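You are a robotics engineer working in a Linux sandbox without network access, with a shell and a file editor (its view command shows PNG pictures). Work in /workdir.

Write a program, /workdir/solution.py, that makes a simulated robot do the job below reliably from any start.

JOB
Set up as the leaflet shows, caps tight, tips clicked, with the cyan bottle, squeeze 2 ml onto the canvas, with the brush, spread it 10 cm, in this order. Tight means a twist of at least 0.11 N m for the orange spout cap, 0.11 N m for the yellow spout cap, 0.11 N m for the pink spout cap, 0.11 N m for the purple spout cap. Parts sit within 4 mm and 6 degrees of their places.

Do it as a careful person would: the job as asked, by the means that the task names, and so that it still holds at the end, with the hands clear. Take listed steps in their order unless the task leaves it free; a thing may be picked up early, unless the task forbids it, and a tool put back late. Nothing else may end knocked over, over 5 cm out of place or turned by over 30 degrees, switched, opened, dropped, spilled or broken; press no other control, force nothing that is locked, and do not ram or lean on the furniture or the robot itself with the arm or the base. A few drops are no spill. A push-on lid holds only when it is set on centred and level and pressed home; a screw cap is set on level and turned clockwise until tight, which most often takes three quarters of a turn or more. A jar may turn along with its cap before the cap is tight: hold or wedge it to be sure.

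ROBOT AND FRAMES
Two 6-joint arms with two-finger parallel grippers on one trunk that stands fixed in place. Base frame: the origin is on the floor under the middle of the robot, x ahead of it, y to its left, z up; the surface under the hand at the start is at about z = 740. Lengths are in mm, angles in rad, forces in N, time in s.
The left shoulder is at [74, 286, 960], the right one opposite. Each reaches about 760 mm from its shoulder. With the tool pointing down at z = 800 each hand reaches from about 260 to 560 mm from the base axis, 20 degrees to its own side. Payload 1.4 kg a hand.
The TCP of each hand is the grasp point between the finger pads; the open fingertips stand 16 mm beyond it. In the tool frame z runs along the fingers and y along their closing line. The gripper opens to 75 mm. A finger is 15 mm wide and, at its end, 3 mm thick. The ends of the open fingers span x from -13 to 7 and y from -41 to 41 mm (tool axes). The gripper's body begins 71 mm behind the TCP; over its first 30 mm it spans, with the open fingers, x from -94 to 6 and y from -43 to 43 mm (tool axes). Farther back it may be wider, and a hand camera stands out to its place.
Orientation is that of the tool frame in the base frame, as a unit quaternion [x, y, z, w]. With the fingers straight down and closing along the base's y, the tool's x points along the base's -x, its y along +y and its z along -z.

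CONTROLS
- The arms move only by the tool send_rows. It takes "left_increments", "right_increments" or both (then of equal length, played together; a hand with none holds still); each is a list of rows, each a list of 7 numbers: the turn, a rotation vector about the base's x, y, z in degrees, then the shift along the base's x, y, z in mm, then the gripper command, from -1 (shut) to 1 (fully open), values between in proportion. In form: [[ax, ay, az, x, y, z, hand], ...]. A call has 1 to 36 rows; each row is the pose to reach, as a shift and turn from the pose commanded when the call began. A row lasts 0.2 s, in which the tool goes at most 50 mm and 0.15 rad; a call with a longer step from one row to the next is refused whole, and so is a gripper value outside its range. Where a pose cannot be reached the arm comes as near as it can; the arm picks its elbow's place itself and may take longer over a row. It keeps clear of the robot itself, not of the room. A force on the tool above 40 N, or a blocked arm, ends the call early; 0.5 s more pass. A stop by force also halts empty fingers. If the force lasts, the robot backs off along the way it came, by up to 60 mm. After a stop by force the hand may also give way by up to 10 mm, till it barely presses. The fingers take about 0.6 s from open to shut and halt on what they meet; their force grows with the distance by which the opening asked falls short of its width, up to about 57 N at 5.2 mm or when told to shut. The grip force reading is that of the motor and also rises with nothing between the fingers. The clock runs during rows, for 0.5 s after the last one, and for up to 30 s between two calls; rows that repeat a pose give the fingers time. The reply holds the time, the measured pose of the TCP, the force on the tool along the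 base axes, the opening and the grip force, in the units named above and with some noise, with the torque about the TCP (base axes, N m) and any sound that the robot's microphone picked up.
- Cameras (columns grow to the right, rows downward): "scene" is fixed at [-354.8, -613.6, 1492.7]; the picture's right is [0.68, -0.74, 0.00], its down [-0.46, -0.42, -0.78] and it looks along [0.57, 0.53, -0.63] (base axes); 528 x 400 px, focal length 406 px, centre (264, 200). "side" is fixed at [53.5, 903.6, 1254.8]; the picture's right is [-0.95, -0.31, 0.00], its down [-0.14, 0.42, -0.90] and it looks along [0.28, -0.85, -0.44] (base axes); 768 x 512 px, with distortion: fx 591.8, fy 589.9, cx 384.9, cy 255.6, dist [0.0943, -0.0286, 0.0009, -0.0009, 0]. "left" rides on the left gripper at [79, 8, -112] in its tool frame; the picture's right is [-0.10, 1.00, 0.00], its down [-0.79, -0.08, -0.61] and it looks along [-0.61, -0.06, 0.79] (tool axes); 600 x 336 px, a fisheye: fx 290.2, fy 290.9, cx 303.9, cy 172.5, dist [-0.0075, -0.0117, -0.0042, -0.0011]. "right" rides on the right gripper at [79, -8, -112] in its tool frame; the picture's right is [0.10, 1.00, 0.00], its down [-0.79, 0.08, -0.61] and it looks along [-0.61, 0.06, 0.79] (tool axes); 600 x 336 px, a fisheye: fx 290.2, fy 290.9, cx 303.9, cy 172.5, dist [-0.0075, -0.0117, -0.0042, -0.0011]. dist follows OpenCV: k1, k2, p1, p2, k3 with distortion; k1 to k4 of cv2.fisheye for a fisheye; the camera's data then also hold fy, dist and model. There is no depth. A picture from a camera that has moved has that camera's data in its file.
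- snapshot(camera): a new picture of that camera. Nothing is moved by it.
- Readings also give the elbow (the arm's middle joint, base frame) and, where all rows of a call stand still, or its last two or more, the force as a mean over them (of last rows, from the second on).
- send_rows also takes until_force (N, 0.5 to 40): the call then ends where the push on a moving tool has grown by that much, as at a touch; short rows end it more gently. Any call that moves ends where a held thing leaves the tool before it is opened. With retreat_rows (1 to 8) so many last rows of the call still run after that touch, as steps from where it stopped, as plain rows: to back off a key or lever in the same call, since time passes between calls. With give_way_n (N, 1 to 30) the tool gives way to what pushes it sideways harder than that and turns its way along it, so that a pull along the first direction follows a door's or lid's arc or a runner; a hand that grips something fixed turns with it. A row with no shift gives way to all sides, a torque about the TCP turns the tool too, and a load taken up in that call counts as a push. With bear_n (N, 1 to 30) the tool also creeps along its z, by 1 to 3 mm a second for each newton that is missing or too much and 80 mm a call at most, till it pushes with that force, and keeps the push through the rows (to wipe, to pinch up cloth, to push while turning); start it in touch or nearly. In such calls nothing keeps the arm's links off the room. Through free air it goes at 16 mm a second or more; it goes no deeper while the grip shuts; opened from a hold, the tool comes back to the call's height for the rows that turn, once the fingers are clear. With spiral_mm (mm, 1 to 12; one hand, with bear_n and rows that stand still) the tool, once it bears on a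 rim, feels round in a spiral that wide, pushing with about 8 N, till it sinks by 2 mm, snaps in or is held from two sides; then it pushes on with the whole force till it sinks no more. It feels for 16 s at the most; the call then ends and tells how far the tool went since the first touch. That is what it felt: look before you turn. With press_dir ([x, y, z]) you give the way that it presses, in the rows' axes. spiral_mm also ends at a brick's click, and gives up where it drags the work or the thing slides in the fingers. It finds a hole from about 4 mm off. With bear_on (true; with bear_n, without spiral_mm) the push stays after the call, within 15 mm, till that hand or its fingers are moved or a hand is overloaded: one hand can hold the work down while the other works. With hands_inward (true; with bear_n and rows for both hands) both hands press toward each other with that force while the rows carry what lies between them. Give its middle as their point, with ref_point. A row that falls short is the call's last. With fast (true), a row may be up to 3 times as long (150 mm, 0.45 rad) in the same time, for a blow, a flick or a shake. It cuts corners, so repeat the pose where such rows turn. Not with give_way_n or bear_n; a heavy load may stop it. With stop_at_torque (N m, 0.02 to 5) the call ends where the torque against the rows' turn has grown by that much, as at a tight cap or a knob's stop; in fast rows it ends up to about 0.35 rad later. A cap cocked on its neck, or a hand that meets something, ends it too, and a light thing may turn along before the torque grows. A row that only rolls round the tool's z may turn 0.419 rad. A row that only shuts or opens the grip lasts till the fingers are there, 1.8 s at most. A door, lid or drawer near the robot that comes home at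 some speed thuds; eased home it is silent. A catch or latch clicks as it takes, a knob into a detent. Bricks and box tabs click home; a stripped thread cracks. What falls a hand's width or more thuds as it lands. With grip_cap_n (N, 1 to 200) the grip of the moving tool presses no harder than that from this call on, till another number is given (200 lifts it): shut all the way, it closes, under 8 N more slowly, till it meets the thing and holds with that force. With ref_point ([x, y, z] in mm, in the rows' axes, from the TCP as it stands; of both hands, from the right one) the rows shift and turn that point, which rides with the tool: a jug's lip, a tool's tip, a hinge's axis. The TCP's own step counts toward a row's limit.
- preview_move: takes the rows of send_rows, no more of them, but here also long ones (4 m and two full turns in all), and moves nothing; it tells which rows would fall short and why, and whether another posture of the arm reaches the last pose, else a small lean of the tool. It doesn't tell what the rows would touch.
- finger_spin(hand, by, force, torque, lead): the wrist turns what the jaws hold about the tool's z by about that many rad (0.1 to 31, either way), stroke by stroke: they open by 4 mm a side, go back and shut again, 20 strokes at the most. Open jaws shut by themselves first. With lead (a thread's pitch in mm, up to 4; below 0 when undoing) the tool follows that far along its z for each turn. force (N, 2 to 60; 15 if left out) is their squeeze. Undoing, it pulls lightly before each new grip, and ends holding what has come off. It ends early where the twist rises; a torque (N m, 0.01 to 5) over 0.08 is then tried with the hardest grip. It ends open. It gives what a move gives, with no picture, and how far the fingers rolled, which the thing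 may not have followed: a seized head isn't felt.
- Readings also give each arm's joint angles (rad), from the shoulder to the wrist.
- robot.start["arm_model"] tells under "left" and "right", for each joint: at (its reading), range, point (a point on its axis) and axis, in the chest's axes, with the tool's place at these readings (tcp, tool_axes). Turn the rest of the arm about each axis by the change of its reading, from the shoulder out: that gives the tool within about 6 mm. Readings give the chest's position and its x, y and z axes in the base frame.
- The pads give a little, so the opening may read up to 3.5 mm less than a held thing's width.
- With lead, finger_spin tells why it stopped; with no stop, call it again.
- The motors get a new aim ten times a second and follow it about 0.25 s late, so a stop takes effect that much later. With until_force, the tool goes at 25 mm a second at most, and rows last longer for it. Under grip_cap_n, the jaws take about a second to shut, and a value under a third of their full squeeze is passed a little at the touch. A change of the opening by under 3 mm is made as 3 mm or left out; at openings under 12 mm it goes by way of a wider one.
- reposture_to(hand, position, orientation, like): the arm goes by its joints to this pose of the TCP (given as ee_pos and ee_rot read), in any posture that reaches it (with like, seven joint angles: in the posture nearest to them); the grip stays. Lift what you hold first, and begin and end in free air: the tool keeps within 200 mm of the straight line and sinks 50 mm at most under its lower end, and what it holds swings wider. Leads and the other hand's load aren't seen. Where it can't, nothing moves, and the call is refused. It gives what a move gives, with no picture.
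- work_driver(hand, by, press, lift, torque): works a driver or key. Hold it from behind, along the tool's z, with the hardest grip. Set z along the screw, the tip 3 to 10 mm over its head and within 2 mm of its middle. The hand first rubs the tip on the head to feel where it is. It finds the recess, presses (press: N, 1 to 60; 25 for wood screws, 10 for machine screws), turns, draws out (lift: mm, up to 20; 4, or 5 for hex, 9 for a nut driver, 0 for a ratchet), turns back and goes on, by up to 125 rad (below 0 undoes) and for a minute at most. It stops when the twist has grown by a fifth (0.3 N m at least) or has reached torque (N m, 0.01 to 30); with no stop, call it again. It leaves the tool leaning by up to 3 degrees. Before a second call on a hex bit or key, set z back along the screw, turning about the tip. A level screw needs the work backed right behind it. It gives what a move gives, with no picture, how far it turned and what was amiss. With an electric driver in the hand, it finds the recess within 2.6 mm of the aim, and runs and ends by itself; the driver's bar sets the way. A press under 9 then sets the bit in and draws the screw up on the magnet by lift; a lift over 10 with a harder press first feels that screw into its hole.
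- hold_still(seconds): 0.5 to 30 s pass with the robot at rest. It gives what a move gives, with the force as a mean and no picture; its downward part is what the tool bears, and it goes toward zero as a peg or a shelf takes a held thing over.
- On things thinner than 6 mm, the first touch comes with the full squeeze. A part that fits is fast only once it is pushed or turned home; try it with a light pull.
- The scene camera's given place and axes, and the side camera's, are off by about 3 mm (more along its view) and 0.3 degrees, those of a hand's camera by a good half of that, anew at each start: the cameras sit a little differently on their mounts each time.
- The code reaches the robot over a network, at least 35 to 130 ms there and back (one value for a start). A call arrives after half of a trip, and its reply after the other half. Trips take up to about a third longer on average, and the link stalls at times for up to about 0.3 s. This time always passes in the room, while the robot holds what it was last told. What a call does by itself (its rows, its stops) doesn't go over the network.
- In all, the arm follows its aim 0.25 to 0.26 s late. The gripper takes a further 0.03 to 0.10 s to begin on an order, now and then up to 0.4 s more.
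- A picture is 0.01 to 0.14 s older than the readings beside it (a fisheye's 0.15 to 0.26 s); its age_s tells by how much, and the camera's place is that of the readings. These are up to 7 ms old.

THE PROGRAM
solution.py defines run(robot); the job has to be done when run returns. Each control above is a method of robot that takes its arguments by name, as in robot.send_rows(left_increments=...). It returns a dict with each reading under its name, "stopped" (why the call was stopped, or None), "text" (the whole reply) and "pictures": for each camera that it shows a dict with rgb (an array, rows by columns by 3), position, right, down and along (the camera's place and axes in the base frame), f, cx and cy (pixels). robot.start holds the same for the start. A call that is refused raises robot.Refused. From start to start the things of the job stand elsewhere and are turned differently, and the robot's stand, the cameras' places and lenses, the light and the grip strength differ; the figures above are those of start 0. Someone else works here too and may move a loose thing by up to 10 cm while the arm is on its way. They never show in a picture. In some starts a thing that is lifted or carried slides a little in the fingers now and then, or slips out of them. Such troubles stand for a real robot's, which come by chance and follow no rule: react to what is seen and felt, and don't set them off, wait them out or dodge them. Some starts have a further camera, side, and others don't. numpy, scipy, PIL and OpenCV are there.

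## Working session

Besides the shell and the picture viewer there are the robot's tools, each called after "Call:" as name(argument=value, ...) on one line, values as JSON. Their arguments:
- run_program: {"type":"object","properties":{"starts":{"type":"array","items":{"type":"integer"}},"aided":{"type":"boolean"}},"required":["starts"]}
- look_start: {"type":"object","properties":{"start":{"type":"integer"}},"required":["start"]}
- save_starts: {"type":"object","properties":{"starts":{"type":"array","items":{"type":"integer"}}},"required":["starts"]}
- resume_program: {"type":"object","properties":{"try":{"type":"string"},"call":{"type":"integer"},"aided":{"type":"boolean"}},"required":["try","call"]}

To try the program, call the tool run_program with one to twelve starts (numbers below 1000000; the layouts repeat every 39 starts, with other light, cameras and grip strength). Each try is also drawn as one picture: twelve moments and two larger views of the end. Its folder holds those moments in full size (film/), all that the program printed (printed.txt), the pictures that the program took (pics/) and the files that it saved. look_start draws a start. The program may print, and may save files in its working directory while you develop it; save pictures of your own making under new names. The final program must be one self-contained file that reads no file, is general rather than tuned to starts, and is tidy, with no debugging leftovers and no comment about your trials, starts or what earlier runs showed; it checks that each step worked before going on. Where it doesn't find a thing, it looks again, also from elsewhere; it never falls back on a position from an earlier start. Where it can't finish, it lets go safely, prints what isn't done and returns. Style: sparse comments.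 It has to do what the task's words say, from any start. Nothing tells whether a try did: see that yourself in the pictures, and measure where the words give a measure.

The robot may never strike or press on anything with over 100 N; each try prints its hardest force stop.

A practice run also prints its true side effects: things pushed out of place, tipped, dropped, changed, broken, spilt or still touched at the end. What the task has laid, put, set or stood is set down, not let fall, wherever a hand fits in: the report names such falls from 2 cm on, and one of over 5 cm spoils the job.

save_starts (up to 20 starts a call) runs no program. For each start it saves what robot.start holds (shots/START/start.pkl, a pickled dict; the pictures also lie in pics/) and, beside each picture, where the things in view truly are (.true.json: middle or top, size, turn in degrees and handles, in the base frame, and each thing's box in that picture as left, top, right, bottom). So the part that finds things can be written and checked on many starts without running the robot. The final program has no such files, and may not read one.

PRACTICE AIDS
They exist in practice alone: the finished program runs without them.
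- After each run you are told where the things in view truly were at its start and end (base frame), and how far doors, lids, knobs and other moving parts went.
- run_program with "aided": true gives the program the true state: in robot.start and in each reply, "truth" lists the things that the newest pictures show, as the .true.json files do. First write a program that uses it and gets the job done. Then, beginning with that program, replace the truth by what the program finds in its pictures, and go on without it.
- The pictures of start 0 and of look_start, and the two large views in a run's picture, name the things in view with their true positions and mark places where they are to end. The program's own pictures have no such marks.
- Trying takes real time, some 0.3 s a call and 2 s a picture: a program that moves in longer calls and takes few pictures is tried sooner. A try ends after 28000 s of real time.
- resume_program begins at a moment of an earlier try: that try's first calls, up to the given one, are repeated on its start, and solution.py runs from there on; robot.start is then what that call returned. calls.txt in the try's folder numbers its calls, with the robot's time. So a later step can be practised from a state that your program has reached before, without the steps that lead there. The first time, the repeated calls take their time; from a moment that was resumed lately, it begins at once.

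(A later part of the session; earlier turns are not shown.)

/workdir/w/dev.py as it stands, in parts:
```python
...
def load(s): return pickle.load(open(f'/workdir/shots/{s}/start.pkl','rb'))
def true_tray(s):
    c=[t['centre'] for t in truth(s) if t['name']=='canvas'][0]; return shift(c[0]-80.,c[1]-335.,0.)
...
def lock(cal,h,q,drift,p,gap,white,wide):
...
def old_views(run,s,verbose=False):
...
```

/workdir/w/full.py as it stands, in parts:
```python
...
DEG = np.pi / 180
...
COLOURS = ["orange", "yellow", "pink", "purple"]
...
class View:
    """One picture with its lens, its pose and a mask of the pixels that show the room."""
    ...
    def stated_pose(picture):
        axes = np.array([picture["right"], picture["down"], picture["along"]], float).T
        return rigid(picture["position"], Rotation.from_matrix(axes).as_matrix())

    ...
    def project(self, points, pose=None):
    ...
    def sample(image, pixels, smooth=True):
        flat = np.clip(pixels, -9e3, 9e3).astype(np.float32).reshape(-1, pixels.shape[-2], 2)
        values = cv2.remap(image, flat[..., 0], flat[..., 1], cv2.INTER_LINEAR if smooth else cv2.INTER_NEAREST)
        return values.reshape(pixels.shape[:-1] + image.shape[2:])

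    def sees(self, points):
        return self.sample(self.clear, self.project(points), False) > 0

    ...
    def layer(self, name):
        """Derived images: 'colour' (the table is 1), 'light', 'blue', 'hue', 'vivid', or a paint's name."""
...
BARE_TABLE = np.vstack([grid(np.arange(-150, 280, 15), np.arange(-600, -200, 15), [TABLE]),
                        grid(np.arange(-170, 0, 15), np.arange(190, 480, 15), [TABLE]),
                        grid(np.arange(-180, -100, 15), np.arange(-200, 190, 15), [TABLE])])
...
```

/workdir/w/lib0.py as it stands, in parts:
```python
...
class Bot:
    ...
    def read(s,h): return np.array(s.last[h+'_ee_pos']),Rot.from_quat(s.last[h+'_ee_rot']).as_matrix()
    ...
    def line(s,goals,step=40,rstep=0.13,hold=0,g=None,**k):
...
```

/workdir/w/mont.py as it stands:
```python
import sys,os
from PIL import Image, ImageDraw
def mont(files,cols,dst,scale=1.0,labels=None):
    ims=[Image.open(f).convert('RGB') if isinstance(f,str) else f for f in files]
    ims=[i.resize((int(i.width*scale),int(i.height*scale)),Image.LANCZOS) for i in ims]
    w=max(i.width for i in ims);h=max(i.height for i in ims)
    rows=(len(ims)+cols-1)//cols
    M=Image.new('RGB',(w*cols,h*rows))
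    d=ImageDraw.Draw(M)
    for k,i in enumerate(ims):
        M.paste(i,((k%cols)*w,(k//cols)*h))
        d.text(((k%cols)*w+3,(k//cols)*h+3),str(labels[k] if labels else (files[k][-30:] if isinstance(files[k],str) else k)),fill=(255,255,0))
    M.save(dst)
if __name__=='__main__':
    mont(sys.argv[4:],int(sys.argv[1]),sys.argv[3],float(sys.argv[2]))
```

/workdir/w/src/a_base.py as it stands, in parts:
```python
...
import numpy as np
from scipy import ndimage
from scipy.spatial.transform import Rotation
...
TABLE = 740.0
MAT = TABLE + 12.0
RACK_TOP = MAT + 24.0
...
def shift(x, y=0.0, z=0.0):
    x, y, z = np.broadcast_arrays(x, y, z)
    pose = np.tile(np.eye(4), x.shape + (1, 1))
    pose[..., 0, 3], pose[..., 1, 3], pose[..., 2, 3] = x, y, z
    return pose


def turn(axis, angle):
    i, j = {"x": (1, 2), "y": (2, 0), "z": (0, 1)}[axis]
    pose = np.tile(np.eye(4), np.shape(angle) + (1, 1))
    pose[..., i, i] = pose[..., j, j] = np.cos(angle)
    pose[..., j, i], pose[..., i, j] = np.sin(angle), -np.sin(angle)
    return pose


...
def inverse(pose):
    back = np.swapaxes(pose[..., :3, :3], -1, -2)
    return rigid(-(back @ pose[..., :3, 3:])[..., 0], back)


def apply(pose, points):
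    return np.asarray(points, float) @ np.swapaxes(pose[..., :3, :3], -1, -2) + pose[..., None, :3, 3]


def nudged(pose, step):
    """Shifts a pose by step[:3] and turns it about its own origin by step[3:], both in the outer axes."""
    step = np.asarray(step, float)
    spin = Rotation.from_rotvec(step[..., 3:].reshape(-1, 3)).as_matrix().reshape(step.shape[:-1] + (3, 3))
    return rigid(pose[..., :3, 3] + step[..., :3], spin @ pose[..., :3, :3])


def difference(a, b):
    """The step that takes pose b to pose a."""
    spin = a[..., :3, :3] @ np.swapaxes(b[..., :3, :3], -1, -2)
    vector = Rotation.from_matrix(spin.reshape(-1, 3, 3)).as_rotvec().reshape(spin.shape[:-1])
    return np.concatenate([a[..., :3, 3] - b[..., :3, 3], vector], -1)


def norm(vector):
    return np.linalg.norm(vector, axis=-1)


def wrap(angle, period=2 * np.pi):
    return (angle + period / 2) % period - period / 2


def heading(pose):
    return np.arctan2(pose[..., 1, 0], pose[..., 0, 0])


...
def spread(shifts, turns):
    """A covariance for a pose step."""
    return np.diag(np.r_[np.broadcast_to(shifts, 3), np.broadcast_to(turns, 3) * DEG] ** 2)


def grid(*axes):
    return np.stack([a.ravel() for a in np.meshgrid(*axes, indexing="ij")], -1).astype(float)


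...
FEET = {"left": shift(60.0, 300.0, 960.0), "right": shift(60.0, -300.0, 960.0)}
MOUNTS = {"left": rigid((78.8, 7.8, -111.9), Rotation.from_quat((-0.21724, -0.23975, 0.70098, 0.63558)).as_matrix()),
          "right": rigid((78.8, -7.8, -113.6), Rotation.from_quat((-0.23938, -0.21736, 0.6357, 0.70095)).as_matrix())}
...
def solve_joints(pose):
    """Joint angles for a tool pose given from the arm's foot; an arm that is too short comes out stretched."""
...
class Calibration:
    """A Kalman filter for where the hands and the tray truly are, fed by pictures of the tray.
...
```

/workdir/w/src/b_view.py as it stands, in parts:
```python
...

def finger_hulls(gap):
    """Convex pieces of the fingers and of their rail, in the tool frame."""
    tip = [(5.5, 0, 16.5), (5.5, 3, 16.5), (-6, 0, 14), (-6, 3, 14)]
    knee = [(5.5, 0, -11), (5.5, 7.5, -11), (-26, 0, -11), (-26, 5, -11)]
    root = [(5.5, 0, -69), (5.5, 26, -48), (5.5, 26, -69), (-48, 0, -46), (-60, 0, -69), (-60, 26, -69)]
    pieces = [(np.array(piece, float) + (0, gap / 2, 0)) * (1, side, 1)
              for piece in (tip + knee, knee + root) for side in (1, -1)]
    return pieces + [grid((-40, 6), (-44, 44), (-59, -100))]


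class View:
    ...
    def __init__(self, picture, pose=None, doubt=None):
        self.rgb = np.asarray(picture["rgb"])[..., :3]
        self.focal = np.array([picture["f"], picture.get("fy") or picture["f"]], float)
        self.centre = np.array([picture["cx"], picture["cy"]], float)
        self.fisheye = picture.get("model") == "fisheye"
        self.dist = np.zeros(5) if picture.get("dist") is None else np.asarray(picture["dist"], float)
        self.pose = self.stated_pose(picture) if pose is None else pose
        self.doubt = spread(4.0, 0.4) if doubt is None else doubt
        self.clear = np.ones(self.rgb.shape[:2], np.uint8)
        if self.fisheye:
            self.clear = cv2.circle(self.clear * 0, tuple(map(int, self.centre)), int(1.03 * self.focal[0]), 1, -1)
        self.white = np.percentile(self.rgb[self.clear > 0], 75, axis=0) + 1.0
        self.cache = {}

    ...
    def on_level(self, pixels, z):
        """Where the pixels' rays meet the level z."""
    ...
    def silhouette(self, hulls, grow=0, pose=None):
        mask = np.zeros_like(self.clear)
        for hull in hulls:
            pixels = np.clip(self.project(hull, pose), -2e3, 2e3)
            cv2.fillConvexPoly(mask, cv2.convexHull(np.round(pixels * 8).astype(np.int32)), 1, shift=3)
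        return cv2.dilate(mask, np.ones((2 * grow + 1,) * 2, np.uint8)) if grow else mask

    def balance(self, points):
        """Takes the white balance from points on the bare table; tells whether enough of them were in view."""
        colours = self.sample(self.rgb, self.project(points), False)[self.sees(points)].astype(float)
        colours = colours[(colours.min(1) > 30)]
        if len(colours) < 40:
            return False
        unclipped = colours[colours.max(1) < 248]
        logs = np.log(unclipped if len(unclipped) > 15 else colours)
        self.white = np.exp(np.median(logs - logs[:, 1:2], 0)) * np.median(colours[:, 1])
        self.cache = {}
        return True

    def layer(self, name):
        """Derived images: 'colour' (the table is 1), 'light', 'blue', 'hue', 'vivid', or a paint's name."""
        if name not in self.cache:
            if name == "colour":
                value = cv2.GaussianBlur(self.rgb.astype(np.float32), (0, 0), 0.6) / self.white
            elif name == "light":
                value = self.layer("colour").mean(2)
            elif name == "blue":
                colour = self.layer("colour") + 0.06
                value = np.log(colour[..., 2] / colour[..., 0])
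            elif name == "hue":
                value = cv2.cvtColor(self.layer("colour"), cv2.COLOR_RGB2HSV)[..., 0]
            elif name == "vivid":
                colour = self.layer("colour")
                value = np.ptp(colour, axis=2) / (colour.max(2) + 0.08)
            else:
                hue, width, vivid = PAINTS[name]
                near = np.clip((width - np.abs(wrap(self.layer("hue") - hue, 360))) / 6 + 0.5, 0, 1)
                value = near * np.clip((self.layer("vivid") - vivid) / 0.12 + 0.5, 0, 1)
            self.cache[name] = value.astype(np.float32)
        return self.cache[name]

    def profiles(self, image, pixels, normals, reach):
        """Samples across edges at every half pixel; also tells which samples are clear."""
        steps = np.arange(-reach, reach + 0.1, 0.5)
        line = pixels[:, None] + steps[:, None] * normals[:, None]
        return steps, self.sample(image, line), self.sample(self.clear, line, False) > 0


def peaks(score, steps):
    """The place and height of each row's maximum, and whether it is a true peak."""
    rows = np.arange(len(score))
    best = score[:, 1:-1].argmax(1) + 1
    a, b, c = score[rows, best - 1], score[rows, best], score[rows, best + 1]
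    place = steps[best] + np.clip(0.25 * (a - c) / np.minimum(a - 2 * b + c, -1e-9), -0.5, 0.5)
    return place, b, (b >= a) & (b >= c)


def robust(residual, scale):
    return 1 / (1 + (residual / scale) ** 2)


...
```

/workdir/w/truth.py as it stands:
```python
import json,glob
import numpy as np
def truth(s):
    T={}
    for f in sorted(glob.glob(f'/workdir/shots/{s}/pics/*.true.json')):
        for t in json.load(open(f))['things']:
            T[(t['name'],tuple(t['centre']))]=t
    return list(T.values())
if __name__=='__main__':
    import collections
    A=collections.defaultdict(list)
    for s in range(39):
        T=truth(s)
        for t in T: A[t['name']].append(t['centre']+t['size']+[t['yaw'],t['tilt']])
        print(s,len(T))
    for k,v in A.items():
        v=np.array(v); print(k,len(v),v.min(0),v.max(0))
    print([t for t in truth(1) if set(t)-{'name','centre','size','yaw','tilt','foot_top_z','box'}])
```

```bash
cd /workdir/w; cat > src/c_things.py <<'E'


# ---------------------------------------------------------------- things

class Piece:
    """A convex body. Its paint names the layer that shows its outline; an inlay is a mark on another piece."""

    def __init__(self, points, paint=None, inlay=False):
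        self.points, self.paint, self.inlay = np.asarray(points, float), paint, inlay
        self.planes = np.unique(ConvexHull(self.points).equations.round(5), axis=0)


def drum(low, low_radius, high, high_radius, paint=None, inlay=False):
    angle = np.arange(24) * np.pi / 12
    rings = [np.c_[r * np.cos(angle), r * np.sin(angle), np.full(24, z)] for z, r in ((low, low_radius), (high, high_radius))]
    return Piece(np.vstack(rings), paint, inlay)


def block(xs, ys, zs, paint=None):
    return Piece(grid(*(np.linspace(a, b, 2 + int(abs(b - a) // 40)) for a, b in (xs, ys)), zs), paint)


def oval_bar(sections, paint):
    angle = np.arange(12) * np.pi / 6
    return Piece(np.vstack([np.c_[np.full(12, x), wide * np.cos(angle), 7.5 + thick * np.sin(angle)]
                            for x, wide, thick in sections]), paint)


def pieces_of(kind, paint):
    """A thing's origin is under its middle; that of the brush is under its neck, with x toward the bristles."""
    if kind == "riser":
        return [Piece(np.vstack([grid((-half, half), (-half, half), [z]) for half, z in ((22.5, 0), (17.5, 55), (17, 60))]), paint)]
    if kind == "bottle":
        return [drum(0, 22, 80, 22, paint), drum(80, 22, 91, 13.5, paint), drum(91, 13.5, 95, 13.5, paint),
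                drum(95, 11.8, 110, 11.8), drum(109.5, 9.5, 110, 9.5, paint, True)]
    if kind == "cap":
        return [drum(0, 16, 13, 16, paint), drum(13, 7.2, 27, 6, paint), drum(27, 3.6, 40, 2.2, paint)]
    if kind == "tip":
        return [drum(0, 6.5, 15, 6.3, paint), drum(15, 6.3, 19, 3.5, paint)]
    if kind == "cup":
        return [drum(0, 20, 59.5, 25), drum(59, 23.5, 59.6, 23.5, paint, True)]
    if kind == "squeeze bottle":
        return [drum(0, 21, 84, 21, paint), drum(84, 21, 110, 19), drum(110, 16, 128, 16), drum(128, 4.5, 158, 2)]
    if kind == "canvas":
        return [block((-63.5, 63.5), (-127, 127), (0, 18), paint)]
    if kind == "brush":
        return [oval_bar([(-88, 4, 3), (-84, 8.5, 5), (-74, 11, 6), (-55, 12.2, 6.5), (-35, 11.2, 6.3), (0, 8.2, 5.5)], paint),
                oval_bar([(0, 8.2, 5.5), (34, 18.5, 6.5)], paint), oval_bar([(34, 20, 7.5), (70, 20, 7.5)], "yellow"),
                block((70, 122), (-19.5, 19.5), (2, 13))]
    if kind == "stand":
        return [block((-50, 50), (-70, 70), (0, 50))]
    if kind == "tray":
        return [block((-87, 167), (-175, 175), (TABLE, MAT)), block((95, 167), (-175, 175), (MAT, RACK_TOP))]


class Thing:
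    """A part of the kit. It rides on its carrier (the tray, a hand or another thing), if it has one."""

    def __init__(self, name, kind, paint=None, pieces=None):
        self.name, self.kind, self.paint = name, kind, paint
        self.pieces = pieces or pieces_of(kind, paint)
        self.points = np.vstack([piece.points for piece in self.pieces])
        self.middle = (self.points.min(0) + self.points.max(0)) / 2
        self.radius = norm(self.points - self.middle).max()
        self.carrier, self.local, self.doubt = None, None, None

    @property
    def pose(self):
        return self.local if self.carrier is None or self.local is None else self.carrier.pose @ self.local

    def put(self, pose, carrier=None):
        self.carrier, self.local = carrier, pose if carrier is None else inverse(carrier.pose) @ pose

    def rides_on(self, other):
        return self.carrier is other or isinstance(self.carrier, Thing) and self.carrier.rides_on(other)

    def hulls(self):
        return [apply(self.pose, piece.points) for piece in self.pieces]

    def distance(self, points, pose=None):
        """How far points lie outside the thing; too little near its corners, and only rough when far."""
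        local = apply(inverse(self.pose if pose is None else pose), points)
        distance = norm(local - np.clip(local, self.points.min(0), self.points.max(0)))
        near = distance < 60
        inside = np.min([(local[near] @ piece.planes[:, :3].T + piece.planes[:, 3]).max(-1) for piece in self.pieces], 0)
        distance[near] = np.where(distance[near] > 0, np.maximum(inside, distance[near]), inside)
        return distance


def pierces(piece, eye, targets, grow, beyond):
    """Whether the rays from the eye to the targets (and on past them, with `beyond`) pass through a piece."""
    height = piece.planes[:, :3] @ eye + piece.planes[:, 3] - grow
    rate = (targets - eye) @ piece.planes[:, :3].T + 1e-12
    enter = np.where(rate < 0, -height / rate, 0.0).max(1)
    return (enter < np.where(rate > 0, -height / rate, np.inf).min(1)) & ((enter < 1) | beyond)


def outline(view, thing, pose, others=(), spacing=2.5):
    """Visible stretches of a thing's painted outline: (paint, points, outward normals, depth of paint) for each."""
    eye = apply(inverse(pose), view.eye)[0]
    distance = norm(thing.middle - eye)
    ahead = (thing.middle - eye) / distance
    across = np.linalg.svd(ahead[None])[2][1:]
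    pixel = distance / view.focal[0]
    near = []
    for other in others:
        there = inverse(other.pose) @ pose
        offset = apply(inverse(there), other.middle)[0] - eye
        if other is not thing and norm(np.cross(offset, ahead)) < other.radius + thing.radius * max(offset @ ahead / distance, 1):
            near += [(piece, there, piece.paint) for piece in other.pieces if not piece.inlay]
    stretches = []
    for piece in thing.pieces:
        depth = (piece.points - eye) @ ahead
        if piece.paint is None or depth.min() < 10 or piece.inlay and eye[2] - piece.points[0, 2] < 0.3 * distance:
            continue
        flat = ((piece.points - eye) @ across.T / depth[:, None] * distance).astype(np.float32)
        order = cv2.convexHull(flat, returnPoints=False)[:, 0]
        corners, loop = piece.points[np.r_[order, order[0]]], flat[np.r_[order, order[0]]]
        length = np.r_[0, np.cumsum(norm(np.diff(loop, axis=0)))]
        count = int(np.clip(length[-1] / pixel / spacing, 10, 80))
        at = (np.arange(count) + 0.5) / count * length[-1]
        points = np.stack([np.interp(at, length, c) for c in corners.T], 1)
        normals = np.cross(np.diff(corners, axis=0)[np.searchsorted(length, at) - 1], points - eye)
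        normals *= np.sign((normals * (points - piece.points.mean(0))).sum(1))[:, None] / (norm(normals)[:, None] + 1e-9)
        outside = points + normals * pixel * 1.5
        shown = view.sees(apply(pose, outside)) & view.sees(apply(pose, points - normals * pixel * 1.5))
        for other in thing.pieces:
            if other is not piece and not other.inlay and not piece.inlay:
                shown &= ~pierces(other, eye, outside, 0.0, True)
        for other, there, paint in near:
            shown &= ~pierces(other, apply(there, eye)[0], apply(there, points + (eye - points) * 4 / distance),
                              0.5 * pixel, paint == piece.paint)
        if shown.any():
            width = 2 * cv2.contourArea(loop) / length[-1]
            stretches.append((piece.paint, points[shown], normals[shown], np.clip(0.35 * width, 1.5 * pixel, 12 * pixel)))
    return stretches
E
sed -i 's/^from scipy import ndimage$/from scipy import ndimage\nfrom scipy.spatial import ConvexHull/' src/a_base.py
cat > t9.py <<'E'
from dev import *
import time
out={}
for s in range(39):
    S=load(s); cal=Calibration(); white={}; V=[]
    T=true_tray(s); cal.x[-3:]=T[0,3],T[1,3],0; cal.covariance[-3:,-3:]*=1e-6
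    for h in FEET:
        p=S['pictures'][h]; q=solve_joints(inverse(FEET[h])@View.stated_pose(p)@inverse(MOUNTS[h]))
        v=lock(cal,h,q,np.zeros(6),p,75,white,True); V.append(v)
    out[s]=V; print(s,['%.2f'%v.share for v in V],[v.white.round() for v in V],end=' | ' if s%2==0 else '\n')
pickle.dump(out,open('startviews.pkl','wb'))
E
python t9.py
```

```text
0 ['1.00', '0.96'] [array([141., 135., 125.]), array([120., 117., 108.])] | 1 ['0.99', '0.95'] [array([178., 167., 153.]), array([184., 168., 150.])]
2 ['0.98', '0.86'] [array([229., 204., 173.]), array([170., 154., 134.])] | 3 ['1.00', '0.95'] [array([138., 126., 108.]), array([154., 138., 118.])]
4 ['1.00', '0.93'] [array([165., 162., 155.]), array([159., 146., 136.])] | 5 ['1.00', '0.96'] [array([148., 135., 118.]), array([137., 127., 114.])]
6 ['1.00', '0.95'] [array([158., 156., 147.]), array([148., 139., 127.])] | 7 ['0.98', '0.89'] [array([175., 162., 145.]), array([169., 154., 138.])]
8 ['1.00', '0.84'] [array([159., 152., 142.]), array([183., 182., 175.])] | 9 ['1.00', '0.94'] [array([148., 138., 120.]), array([158., 141., 119.])]
10 ['1.00', '0.94'] [array([155., 142., 131.]), array([156., 148., 143.])] | 11 ['1.00', '0.94'] [array([190., 166., 136.]), array([205., 170., 140.])]
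12 ['1.00', '0.94'] [array([168., 163., 150.]), array([235., 226., 209.])] | 13 ['1.00', '0.97'] [array([184., 163., 144.]), array([149., 138., 123.])]
14 ['1.00', '0.94'] [array([153., 146., 131.]), array([136., 130., 112.])] | 15 ['1.00', '0.97'] [array([146., 135., 123.]), array([157., 143., 127.])]
16 ['1.00', '0.98'] [array([165., 148., 128.]), array([170., 154., 134.])] | 17 ['0.98', '0.90'] [array([150., 139., 132.]), array([166., 158., 150.])]
18 ['0.99', '0.95'] [array([157., 140., 124.]), array([151., 136., 122.])] | 19 ['1.00', '0.95'] [array([159., 147., 131.]), array([133., 129., 116.])]
20 ['1.00', '0.90'] [array([158., 153., 142.]), array([155., 147., 132.])] | 21 ['1.00', '0.96'] [array([209., 182., 159.]), array([192., 167., 147.])]
22 ['1.00', '0.97'] [array([132., 120., 107.]), array([151., 142., 129.])] | 23 ['1.00', '0.93'] [array([168., 159., 141.]), array([178., 165., 150.])]
24 ['1.00', '0.88'] [array([163., 152., 136.]), array([176., 156., 134.])] | 25 ['1.00', '0.98'] [array([156., 139., 120.]), array([208., 196., 177.])]
26 ['0.99', '0.94'] [array([165., 143., 120.]), array([131., 116.,  99.])] | 27 ['0.97', '0.93'] [array([150., 143., 128.]), array([142., 130., 115.])]
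28 ['1.00', '0.96'] [array([158., 154., 144.]), array([179., 174., 158.])] | 29 ['1.00', '0.93'] [array([191., 181., 160.]), array([147., 141., 125.])]
30 ['1.00', '0.97'] [array([144., 137., 123.]), array([129., 121., 112.])] | 31 ['1.00', '0.94'] [array([165., 152., 136.]), array([152., 145., 128.])]
32 ['1.00', '0.81'] [array([173., 156., 137.]), array([190., 170., 148.])] | 33 ['0.99', '0.94'] [array([135., 130., 120.]), array([162., 150., 134.])]
34 ['1.00', '0.95'] [array([169., 155., 142.]), array([162., 153., 143.])] | 35 ['1.00', '0.94'] [array([184., 174., 164.]), array([166., 158., 145.])]
36 ['1.00', '0.95'] [array([197., 182., 156.]), array([178., 160., 134.])] | 37 ['1.00', '0.90'] [array([164., 150., 133.]), array([181., 168., 154.])]
38 ['1.00', '0.96'] [array([185., 172., 156.]), array([145., 136., 124.])] | 
```

```bash
cd /workdir/w; cat >> dev.py <<'E'
def true_things(s,T=None):
    out=[]
    for t in T or truth(s):
        n=t['name']; w=n.split()
        kind,paint={'stool':('riser','sky'),'canvas':('canvas','marble'),'small':('cup','hollow')}.get(w[0]) or (('bottle',w[1]) if w[0]=='short' else (w[2],w[0]))
        th=Thing(n,kind,paint); c=t['centre']
        th.put(shift(c[0],c[1],t['foot_top_z'][0])@turn('z',(t['yaw']+(90 if kind=='canvas' else 0))*DEG)); out.append(th)
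    return out
E
cat > t10.py <<'E'
from dev import *
import collections
SV=pickle.load(open('startviews.pkl','rb'))
A=collections.defaultdict(list)
for s,V in SV.items():
    TT=true_things(s); T=true_tray(s)
    for v in V:
        for th in TT:
            for paint,pts,nrm,dep in outline(v,th,th.pose,TT):
                if len(pts)<8: continue
                px=v.project(apply(th.pose,pts-nrm*dep))
                if th.kind=='canvas': px=v.project(apply(th.pose,grid(np.linspace(-55,55,8),np.linspace(-100,100,15),[18])))
                m=v.sample(v.clear,px,False)>0
                A[th.kind,paint].append(np.c_[[v.sample(v.layer(n),px,False) for n in ('hue','vivid','light')]].T[m])
        for name,P in [('table',BARE_TABLE),('mat',grid(np.linspace(-68,68,9),np.linspace(-70,70,9),[MAT])),('rack',grid((101,160),np.linspace(-165,165,14),[RACK_TOP]))]:
            P=apply(T,P); px=v.project(P); m=v.sees(P)
            A[name,''].append(np.c_[[v.sample(v.layer(n),px,False) for n in ('hue','vivid','light')]].T[m])
for k in sorted(A,key=lambda k:k[::-1]):
    a=np.vstack(A[k]); c=np.degrees(np.angle(np.exp(1j*np.radians(a[:,0])).mean())); a[:,0]=c+wrap(a[:,0]-c,360)
    print(str(k).ljust(22),len(a),*[np.percentile(a[:,i],[5,25,50,75,95]).round(2 if i else 0) for i in range(3)])
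E
python t10.py
```

```text
('mat', '')            5848 [-168. -165. -164. -162. -156.] [0.2  0.22 0.23 0.24 0.3 ] [0.84 0.98 1.08 1.17 1.27]
('rack', '')           1051 [32. 34. 35. 36. 37.] [0.2  0.24 0.26 0.28 0.3 ] [0.75 0.85 0.93 1.01 1.1 ]
('table', '')          65741 [-50.  30.  65. 207. 223.] [0.01 0.01 0.03 0.19 0.67] [0.48 0.76 0.98 1.13 1.29]
('cup', 'hollow')      1298 [-133.   15.   38.   98.  212.] [0.   0.01 0.02 0.04 0.08] [0.25 0.44 0.58 0.7  0.84]
('canvas', 'marble')   6701 [-142.  -92.  -68.  -26.   19.] [0.04 0.07 0.09 0.12 0.37] [0.56 1.19 1.3  1.39 1.5 ]
('bottle', 'orange')   3787 [19. 21. 22. 24. 27.] [0.31 0.68 0.74 0.78 0.85] [0.42 0.52 0.61 0.72 0.9 ]
('cap', 'orange')      1136 [20. 23. 23. 24. 26.] [0.31 0.66 0.71 0.74 0.78] [0.37 0.47 0.56 0.67 0.8 ]
('tip', 'orange')      744 [19. 22. 23. 24. 26.] [0.29 0.47 0.61 0.68 0.73] [0.43 0.55 0.68 0.79 0.94]
('bottle', 'pink')     4560 [-36. -32. -29. -26. -20.] [0.16 0.39 0.42 0.43 0.45] [0.59 0.73 0.85 0.96 1.11]
('cap', 'pink')        1122 [-37. -33. -30. -28. -24.] [0.21 0.37 0.39 0.41 0.43] [0.52 0.72 0.83 0.94 1.04]
('tip', 'pink')        652 [-36. -31. -28. -25. -19.] [0.2  0.28 0.33 0.37 0.39] [0.49 0.65 0.78 0.94 1.09]
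('bottle', 'purple')   4590 [-97. -93. -92. -90. -85.] [0.14 0.45 0.51 0.55 0.6 ] [0.36 0.44 0.5  0.6  0.83]
('cap', 'purple')      70 [-95. -92. -91. -90. -89.] [0.11 0.44 0.48 0.5  0.53] [0.33 0.43 0.49 0.53 0.99]
('riser', 'sky')       9853 [-150. -149. -148. -147. -145.] [0.14 0.35 0.45 0.51 0.54] [0.37 0.57 0.72 0.94 1.14]
('bottle', 'yellow')   3224 [44. 46. 48. 49. 52.] [0.3  0.67 0.73 0.76 0.8 ] [0.5  0.63 0.74 0.88 1.05]
('cap', 'yellow')      1522 [45. 47. 48. 49. 50.] [0.45 0.65 0.69 0.72 0.75] [0.44 0.6  0.7  0.84 0.95]
('tip', 'yellow')      586 [44. 46. 48. 49. 52.] [0.33 0.48 0.57 0.64 0.68] [0.52 0.69 0.79 0.9  1.04]
```

```bash
cd /workdir/w; python - <<'E'
s=open('src/b_view.py').read()
old=s[s.index('    def layer(self, name):'):s.index('    def profiles(')]
new='''    def layer(self, name):
        """Derived images: 'colour' (the table is 1), 'light', 'blue', 'hue', 'vivid', or where a paint shows."""
        if name not in self.cache:
            if name == "colour":
                value = cv2.GaussianBlur(self.rgb.astype(np.float32), (0, 0), 0.6) / self.white
            elif name == "light":
                value = self.layer("colour").mean(2)
            elif name == "blue":
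                colour = self.layer("colour") + 0.06
                value = np.log(colour[..., 2] / colour[..., 0])
            elif name == "hue":
                value = cv2.cvtColor(self.layer("colour"), cv2.COLOR_RGB2HSV)[..., 0]
            elif name == "vivid":
                colour = self.layer("colour")
                value = np.ptp(colour, axis=2) / (colour.max(2) + 0.08)
            elif name == "marble":
                value = cv2.GaussianBlur(self.tint(name), (0, 0), 1.0) / (self.layer("light") + 0.3)
                value = cv2.morphologyEx(np.clip((value - 0.01) / 0.025, 0, 1), cv2.MORPH_CLOSE, np.ones((7, 7), np.uint8))
            elif name == "hollow":
                light = self.layer("light") + 0.05
                shade = np.log(cv2.morphologyEx(light, cv2.MORPH_CLOSE, np.ones((81, 81), np.uint8)) / light)
                value = np.clip(shade / 0.7, 0, 1) * np.clip((0.2 - self.layer("vivid")) / 0.08, 0, 1)
            else:
                hue, width, vivid = PAINTS[name]
                near = np.clip((width - np.abs(wrap(self.layer("hue") - hue, 360))) / 6 + 0.5, 0, 1)
                value = near * np.clip((self.layer("vivid") - vivid) / 0.12 + 0.5, 0, 1)
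            self.cache[name] = value.astype(np.float32)
        return self.cache[name]

    def tint(self, paint):
        """A linear measure of a paint, whose edges stay in place under blur."""
        if paint == "hollow":
            return -0.5 * self.layer("light")
        weights = np.cos((PAINTS[paint][0] - np.array([0, 120, 240])) * DEG) / 1.5
        return self.layer("colour") @ weights.astype(np.float32)

'''
s=s.replace(old,new)
s=s.replace('''def finger_hulls(gap):''','''# Hue, its tolerance, and the least vividness.
PAINTS = {"orange": (21, 12, 0.43), "yellow": (49, 12, 0.43), "pink": (331, 22, 0.21), "purple": (268, 20, 0.28),
          "sky": (213, 9, 0.29), "teal": (204, 10, 0.36), "marble": (300, 0, 0)}


def finger_hulls(gap):''')
s=s.replace("self.white = np.percentile(self.rgb[self.clear > 0], 75, axis=0) + 1.0","self.white = np.percentile(self.rgb[self.clear > 0], 75, axis=0).astype(np.float32) + 1")
s=s.replace("self.white = np.exp(np.median(logs - logs[:, 1:2], 0)) * np.median(colours[:, 1])","self.white = (np.exp(np.median(logs - logs[:, 1:2], 0)) * np.median(colours[:, 1])).astype(np.float32)")
s=s.replace("colours = colours[(colours.min(1) > 30)]","colours = colours[(colours.min(1) > 60) & (np.ptp(colours, axis=1) < 0.4 * colours.max(1)) & (colours[:, 0] > 0.95 * colours[:, 2])]")
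open('src/b_view.py','w').write(s)
E
cat >> src/c_things.py <<'E'


def contrast(view, stretches, poses):
    """The summed step of paint across an outline at each pose, and the number of its points."""
    total, count = np.zeros(poses.shape[:-2]), 0
    for paint, points, normals, depth in stretches:
        pairs = view.project(apply(poses, np.vstack([points - normals * depth, points + normals * depth * 0.8])))
        inner, outer = np.split(view.sample(view.layer(paint), pairs), 2, -1)
        total, count = total + (inner - outer).sum(-1), count + len(points)
    return total, count


def likeness(thing, pose, views, others):
    """How well the pictures show a thing at a pose (up to 1), and on how many outline points that rests."""
    scores = np.array([contrast(view, outline(view, thing, pose, others), pose) for view in views], float)
    return scores[:, 0].sum() / max(scores[:, 1].sum(), 1), scores[:, 1].sum()


def thing_edges(view, thing, pose, others, reach):
    found = []
    for paint, points, normals, _ in outline(view, thing, pose, others):
        pixels = view.project(apply(pose, points))
        outward = view.project(apply(pose, points + normals)) - pixels
        outward /= norm(outward)[:, None] + 1e-9
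        steps, share, clear = view.profiles(view.layer(paint), pixels, outward, reach + 2.5)
        if reach > 2.5 and paint != "hollow":
            offset, height, good = peaks(-ndimage.gaussian_filter1d(share, 2.0, order=1)[:, 4:-4], steps[4:-4])
            good &= height > 0.06
        else:
            tint = view.profiles(view.tint(paint), pixels, outward, reach + 2.5)[1]
            offset, height, good = peaks(-ndimage.gaussian_filter1d(tint, 1.5, order=1)[:, 4:-4], steps[4:-4])
            good &= (share[:, :6].max(1) - share[:, -4:].min(1) > (0.1 if paint == "hollow" else 0.45))
        good &= clear[np.arange(len(good)), np.searchsorted(steps, offset + 1.5)]
        found.append(np.c_[points, pixels + offset[:, None] * outward, outward][good])
    return np.vstack(found + [np.zeros((0, 7))])


def fit_thing(thing, guess, doubt, views, others, start=None, reaches=(6, 3, 2)):
    """Refines a pose on the outlines in the views; gives the pose and its covariance."""
    pose, prior = guess if start is None else start, np.linalg.inv(doubt)
    probes = np.diag([0.01] * 3 + [1e-4] * 3)
    curvature = prior
    for reach in reaches:
        sightings = [(view, thing_edges(view, thing, pose, others, reach)) for view in views]
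        for _ in range(3):
            curvature, pull = prior, prior @ difference(pose, guess)
            poses = nudged(pose, np.vstack([np.zeros(6), probes]))
            for view, edges in sightings:
                if len(edges) < 6:
                    continue
                residuals = ((view.project(apply(poses, edges[:, :3])) - edges[:, 3:5]) * edges[:, 5:]).sum(-1)
                # The seventh unknown is the outline's growth by blur and shading.
                slope = np.c_[(residuals[1:] - residuals[0]).T / probes.diagonal(), np.ones(len(edges))]
                weighted = slope.T * robust(residuals[0], 0.35 * reach) / 0.7 ** 2
                lever = np.eye(6)
                lever[:3, 3:] = np.cross(pose[:3, 3] - view.eye, np.eye(3))
                slack = np.diag([0.0] * 6 + [0.35 ** 2])
                slack[:6, :6] = lever @ view.doubt @ lever.T
                weighted = np.linalg.solve(np.eye(7) + weighted @ slope @ slack, weighted)[:6]
                curvature, pull = curvature + weighted @ slope[:, :6], pull + weighted @ residuals[0]
            pose = nudged(pose, -np.linalg.solve(curvature, pull))
    return pose, np.linalg.inv(curvature)


def resting(slide, twist=30.0):
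    """The doubt of a thing that stands on a known level."""
    return spread((slide, slide, 0.3), (0.05, 0.05, twist))


HEADINGS = {"riser": np.arange(0, 90, 15), "canvas": np.arange(-30, 31, 6), "brush": np.arange(0, 360, 10)}


def candidates(thing, view, level, others):
    """Places where a blob of the thing's paint might be the thing, as (place, radius of doubt)."""
    mask = (view.layer(thing.paint) > 0.6) & (view.clear > 0)
    mask &= view.silhouette([hull for other in others if other is not thing
                             and (other.paint == thing.paint or other.kind not in ("riser", "bottle", "cap", "tip"))
                             for hull in other.hulls()], 2) == 0
    mask = cv2.morphologyEx(mask.astype(np.uint8), cv2.MORPH_OPEN, np.ones((2, 2), np.uint8))
    painted = np.vstack([piece.points for piece in thing.pieces if piece.paint == thing.paint])
    _, _, stats, centres = cv2.connectedComponentsWithStats(mask)
    for area, centre in zip(stats[1:, 4], centres[1:]):
        place = view.on_level(centre, level + (painted[:, 2].min() + painted[:, 2].max()) / 2)
        if area >= 10 and norm(place - view.eye) < 900:
            pixels = view.project(painted + (place[0], place[1], level))
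            ratio = area / max(cv2.contourArea(cv2.convexHull(pixels.astype(np.float32))), 1.0)
            if 0.2 < ratio < 3.5:
                yield place, 5 + thing.radius * (0.5 if 0.6 < ratio < 1.3 else 0.9)


def find(thing, views, level, others, allowed):
    """The best sighting of a thing that stands on a level, as (likeness, pose, covariance); None if there is none."""
    best, tried, steps = None, [], grid(*[np.linspace(-1, 1, 15)] * 2)
    for view in views:
        for place, radius in candidates(thing, view, level, others):
            if not allowed(place) or any(norm(place[:2] - old) < 0.5 * thing.radius for old in tried):
                continue
            options = []
            for angle in HEADINGS.get(thing.kind, [0]):
                pose = shift(place[0], place[1], level) @ turn("z", angle * DEG)
                poses = shift(*(steps * radius).T) @ pose
                total, count = contrast(view, outline(view, thing, pose, others, 5.0), poses)
                options.append((total.max() / (count + 3), poses[total.argmax()]))
            score, pose = max(options, key=lambda option: option[0])
            if score < 0.25:
                continue
            pose = fit_thing(thing, pose, resting(10.0), [view], others, reaches=(8, 4))[0]
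            pose, covariance = fit_thing(thing, pose, resting(10.0), views, others)
            score, count = likeness(thing, pose, views, others)
            if score > 0.3:
                tried.append(pose[:2, 3])
            score *= count / (count + 5)
            if allowed(pose[:3, 3]) and (best is None or score > best[0]):
                best = score, pose, covariance
    return best
E
cat >> dev.py <<'E'
def kit():
    L=[Thing('canvas','canvas','marble'),Thing('brush','brush','orange')]+[Thing(f'riser {i}','riser','sky') for i in range(4)]
    L+=[Thing('cyan bottle','squeeze bottle','teal')]+[Thing(c+' bottle','bottle',c) for c in COLOURS]+[Thing('cup','cup','hollow')]
    return L+[Thing(c+' '+k,k,c) for k in('cap','tip') for c in COLOURS]
def draw(v,things,scale=1.5,others=None):
    im=Image.fromarray(v.rgb).resize((int(v.rgb.shape[1]*scale),int(v.rgb.shape[0]*scale)),Image.BICUBIC); d=ImageDraw.Draw(im)
    for t in things:
        if t.pose is None: continue
        for paint,pts,n,dep in outline(v,t,t.pose,[o for o in (others or things) if o.pose is not None]):
            for x,y in (v.project(apply(t.pose,pts))+0.5)*scale-0.5: d.point((x,y),fill=(0,255,0))
    return im.rotate(180) if v.fisheye else im
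def survey_offline(V,T,verbose=True,s=None):
    tray=Thing('tray','tray'); tray.put(T); known=[tray]; K=kit(); TT=true_things(s) if s is not None else []
    def allowed(p):
        x,y,_=apply(inverse(T),p)[0]; return -200<x<330 and -680<y<600 and not(-87<x and abs(y)<175)
    res=[]
    for t in K:
        t0=time.time(); r=find(t,V,790. if t.kind=='canvas' else TABLE,known,allowed)
        if r is None: res.append((t.name,0,None,None)); verbose and print(t.name,'NONE'); continue
        if r[0]>0.3: t.put(r[1]); t.doubt=r[2]; known.append(t)
        c=[u for u in TT if u.kind==t.kind and u.paint==t.paint]; e=None
        if c:
            P=true_tray(s)@inverse(T)@r[1]; u=min(c,key=lambda u:norm(u.pose[:2,3]-P[:2,3])); e=np.r_[P[:3,3]-u.pose[:3,3],wrap(heading(P)-heading(u.pose),np.pi/2)/DEG if t.kind in HEADINGS else 0]
        res.append((t.name,r[0],r[1],e))
        if verbose: print(t.name.ljust(14),'%.2f'%r[0],r[1][:3,3].round(1),'%.0f'%(heading(r[1])/DEG),e,np.sqrt(r[2].diagonal()[:2]),'%.2fs'%(time.time()-t0))
    return known,res
import time
E
cat > t2.py <<'E'
from dev import *
s=int(sys.argv[1])
V,cal=old_views(f'004_start{s}',s); V=[V[i] for i in (0,2,4,6,17,19,21,23)]
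known,res=survey_offline(V,cal.tray(),s=s)
mont([draw(v,known,1.3) for v in V],2,'a.png',1,[v.i for v in V])
E
python t2.py 1
```

```text
canvas         0.91 [565.1 381.3 789.4] -0 [-0.68 -1.83 -0.62 -0.09] [0.41 0.51] 0.41s
brush          0.83 [327.2  34.5 739.7] 87 None [0.12 0.32] 2.88s
riser 0        0.89 [373.2 270.5 739.9] 79 [ 0.58  0.11 -0.09  0.87] [0.23 0.59] 0.58s
riser 1        0.87 [446.5 318.3 739.9] 61 [ 0.72  0.02 -0.11  1.5 ] [0.41 0.76] 0.56s
riser 2        0.67 [434.  491.5 740. ] 52 [ 0.96  2.25 -0.03  0.71] [0.49 1.18] 0.43s
riser 3        0.87 [430.5 569.  739.9] 60 [ 0.35  0.73 -0.06  3.26] [0.63 1.73] 0.35s
cyan bottle    0.92 [ 518.3 -317.6  740.4] -1 None [0.29 0.21] 0.46s
orange bottle  0.84 [ 554.2 -438.4  739.9] 8 [ 1.73  0.47 -0.1   0.  ] [0.6  0.39] 0.18s
yellow bottle  0.83 [ 406.3 -488.6  740. ] 24 [ 1.91  0.09 -0.04  0.  ] [0.51 0.77] 0.14s
pink bottle    0.86 [ 370.3 -238.8  739.8] -3 [ 1.52 -0.2  -0.18  0.  ] [0.19 0.2 ] 0.25s
purple bottle  0.82 [ 350.7 -371.5  739.8] 1 [ 2.13  0.05 -0.17  0.  ] [0.43 0.49] 0.20s
cup            0.48 [ 329.3 -458.4  739.9] -8 [ 1.84  0.12 -0.12  0.  ] [0.63 0.74] 1.19s
orange cap     0.90 [ 353.  -112.1  739.7] 21 [ 1.94  0.46 -0.33  0.  ] [0.16 0.22] 0.31s
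yellow cap     0.85 [ 405.6 -162.4  739.9] -45 [ 1.69  0.28 -0.06  0.  ] [0.19 0.24] 0.35s
pink cap       0.89 [ 509.4 -208.7  739.9] 2 [ 1.59  0.08 -0.09  0.  ] [0.23 0.18] 0.24s
purple cap     0.80 [ 613.9 -294.4  740.1] 15 None [0.42 0.39] 0.62s
orange tip     0.82 [ 425.1 -282.1  739.9] -7 [ 1.32  0.63 -0.15  0.  ] [0.33 0.32] 0.11s
yellow tip     0.87 [ 664.7 -170.7  739.9] -3 [ 0.75  0.36 -0.13  0.  ] [0.37 0.22] 0.15s
pink tip       0.91 [ 630.6 -246.2  739.9] 19 [ 0.77  0.79 -0.07  0.  ] [0.32 0.24] 0.14s
purple tip     0.78 [ 318.5 -299.9  739.9] 12 None [0.41 0.46] 0.13s
```

View /workdir/w/a.png

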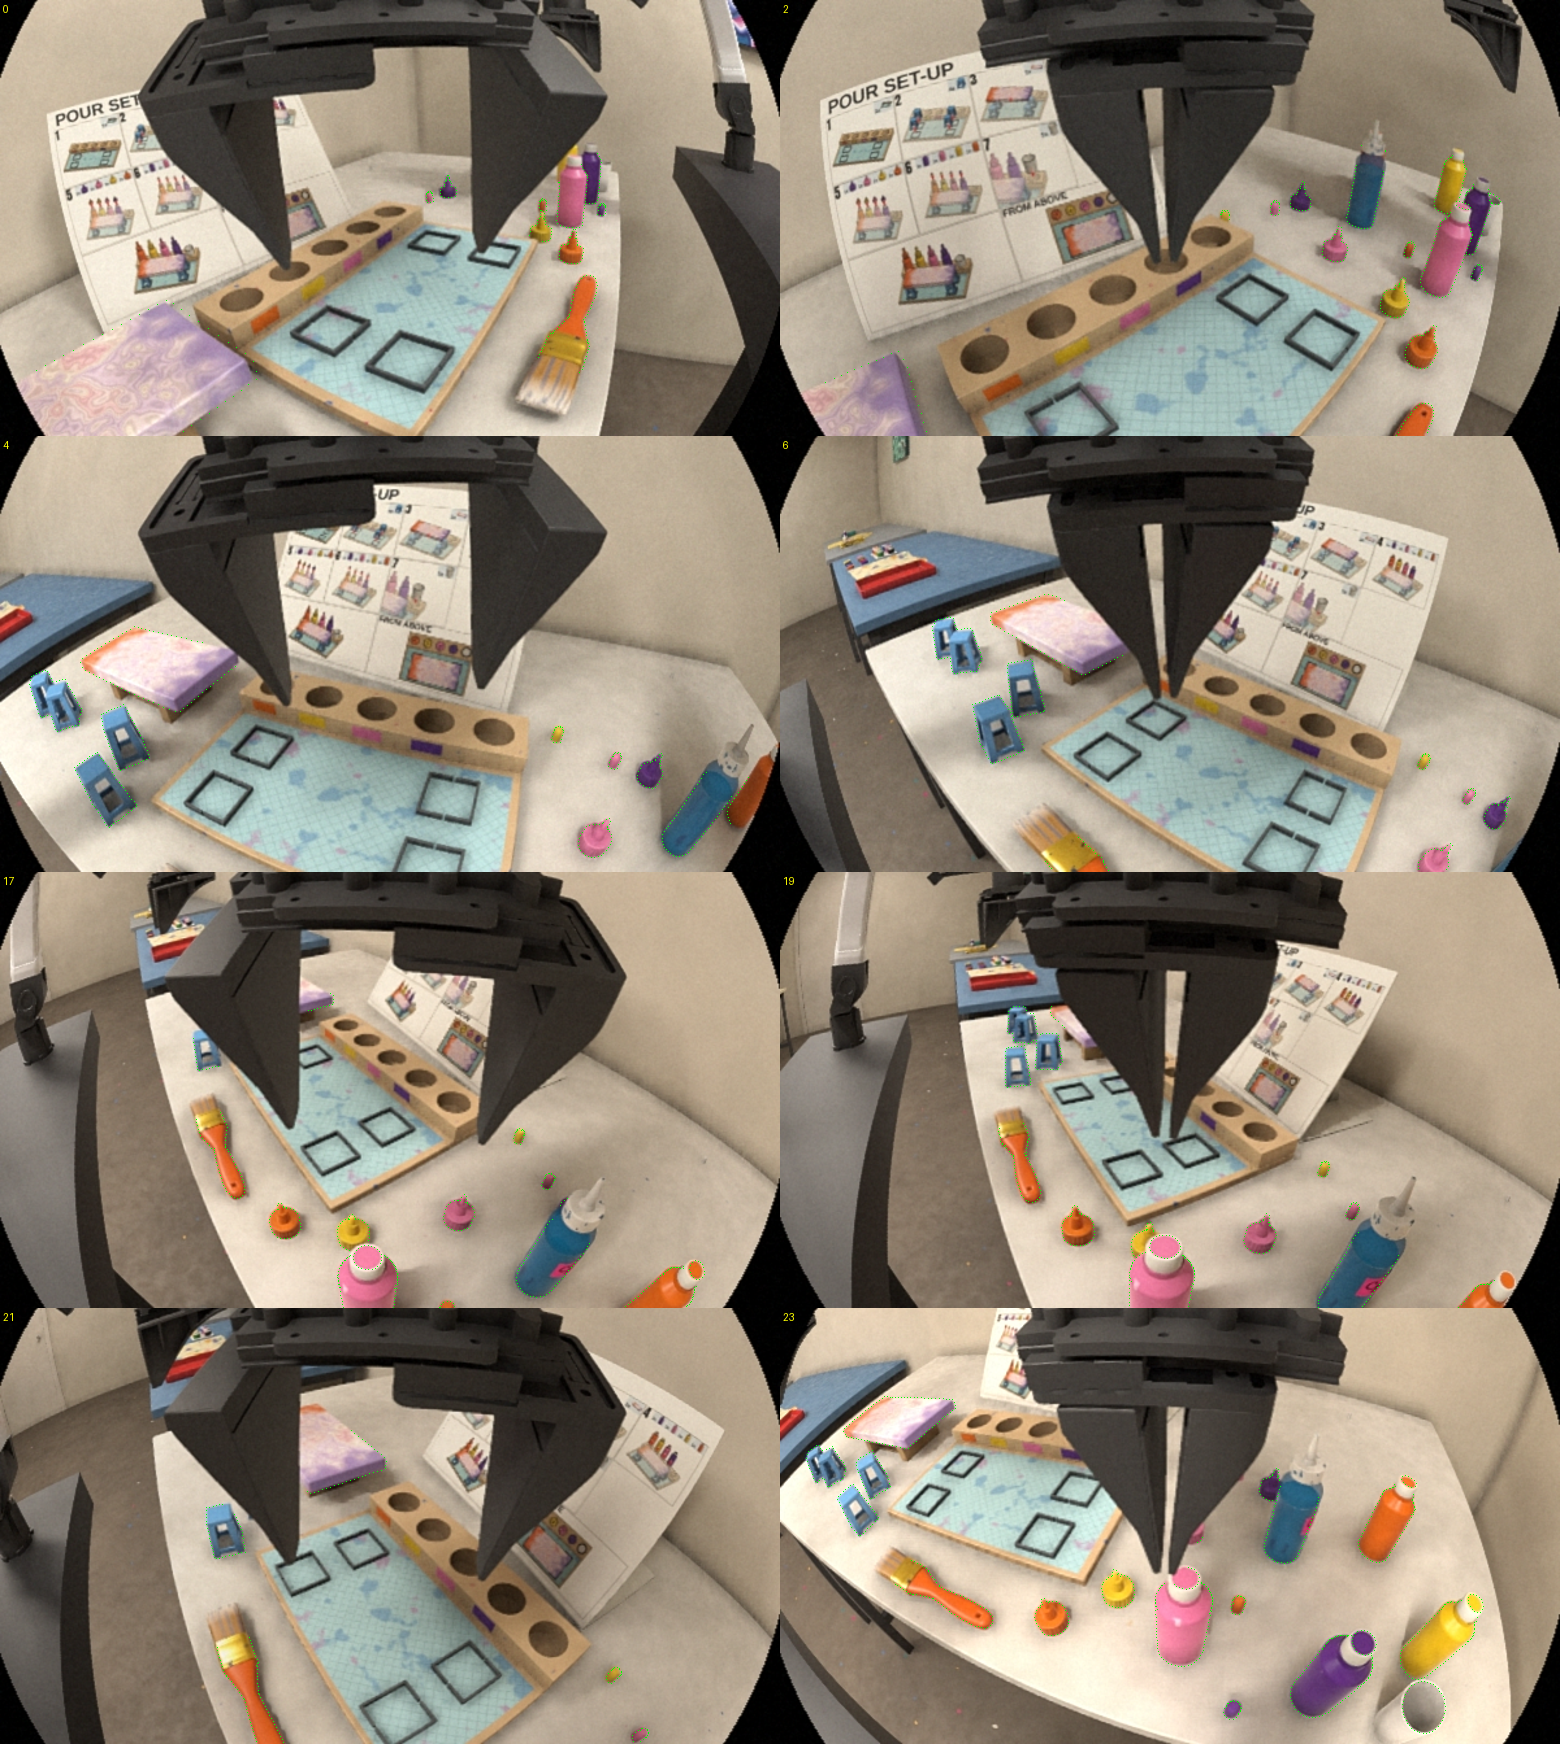

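```bash
cd /workdir/w; cat > t11.py <<'E'
from dev import *
def wire(d,v,lo,hi,col,sc):
    C=grid(*zip(lo,hi))
    for i in range(8):
        for j in range(i):
            if (C[i]!=C[j]).sum()==1:
                P=v.project(np.linspace(C[i],C[j],20))*sc; d.line([tuple(p) for p in P],fill=col)
ims=[]
for s,c in [(0,'side'),(0,'scene'),(5,'side'),(5,'scene'),(9,'side'),(14,'side')]:
    S=load(s); v=View(S['pictures'][c]); sc=900/v.rgb.shape[1]; T=true_tray(s)[:3,3]
    im=Image.fromarray(np.clip(v.rgb*1.3,0,255).astype(np.uint8)).resize((900,int(v.rgb.shape[0]*sc)),Image.BICUBIC); d=ImageDraw.Draw(im)
    wire(d,v,(-110,-400,830),(150,400,890),(255,0,0),sc)
    wire(d,v,T+(-190,-680,739),T+(400,680,740),(0,255,0),sc)
    wire(d,v,T+(185,-200,740),T+(350,200,980),(0,255,255),sc)
    for h in FEET:
        p=View.stated_pose(S['pictures'][h])[:3,3]; x,y=v.project(p[None])[0]*sc; r=20/norm(p-v.eye)*v.focal[0]*sc; d.ellipse([x-r,y-r,x+r,y+r],outline=(255,255,0))
    ims.append(im)
mont(ims,2,'a.png',1,['']*9)
E
python t11.py
```

```text
(no output)
```

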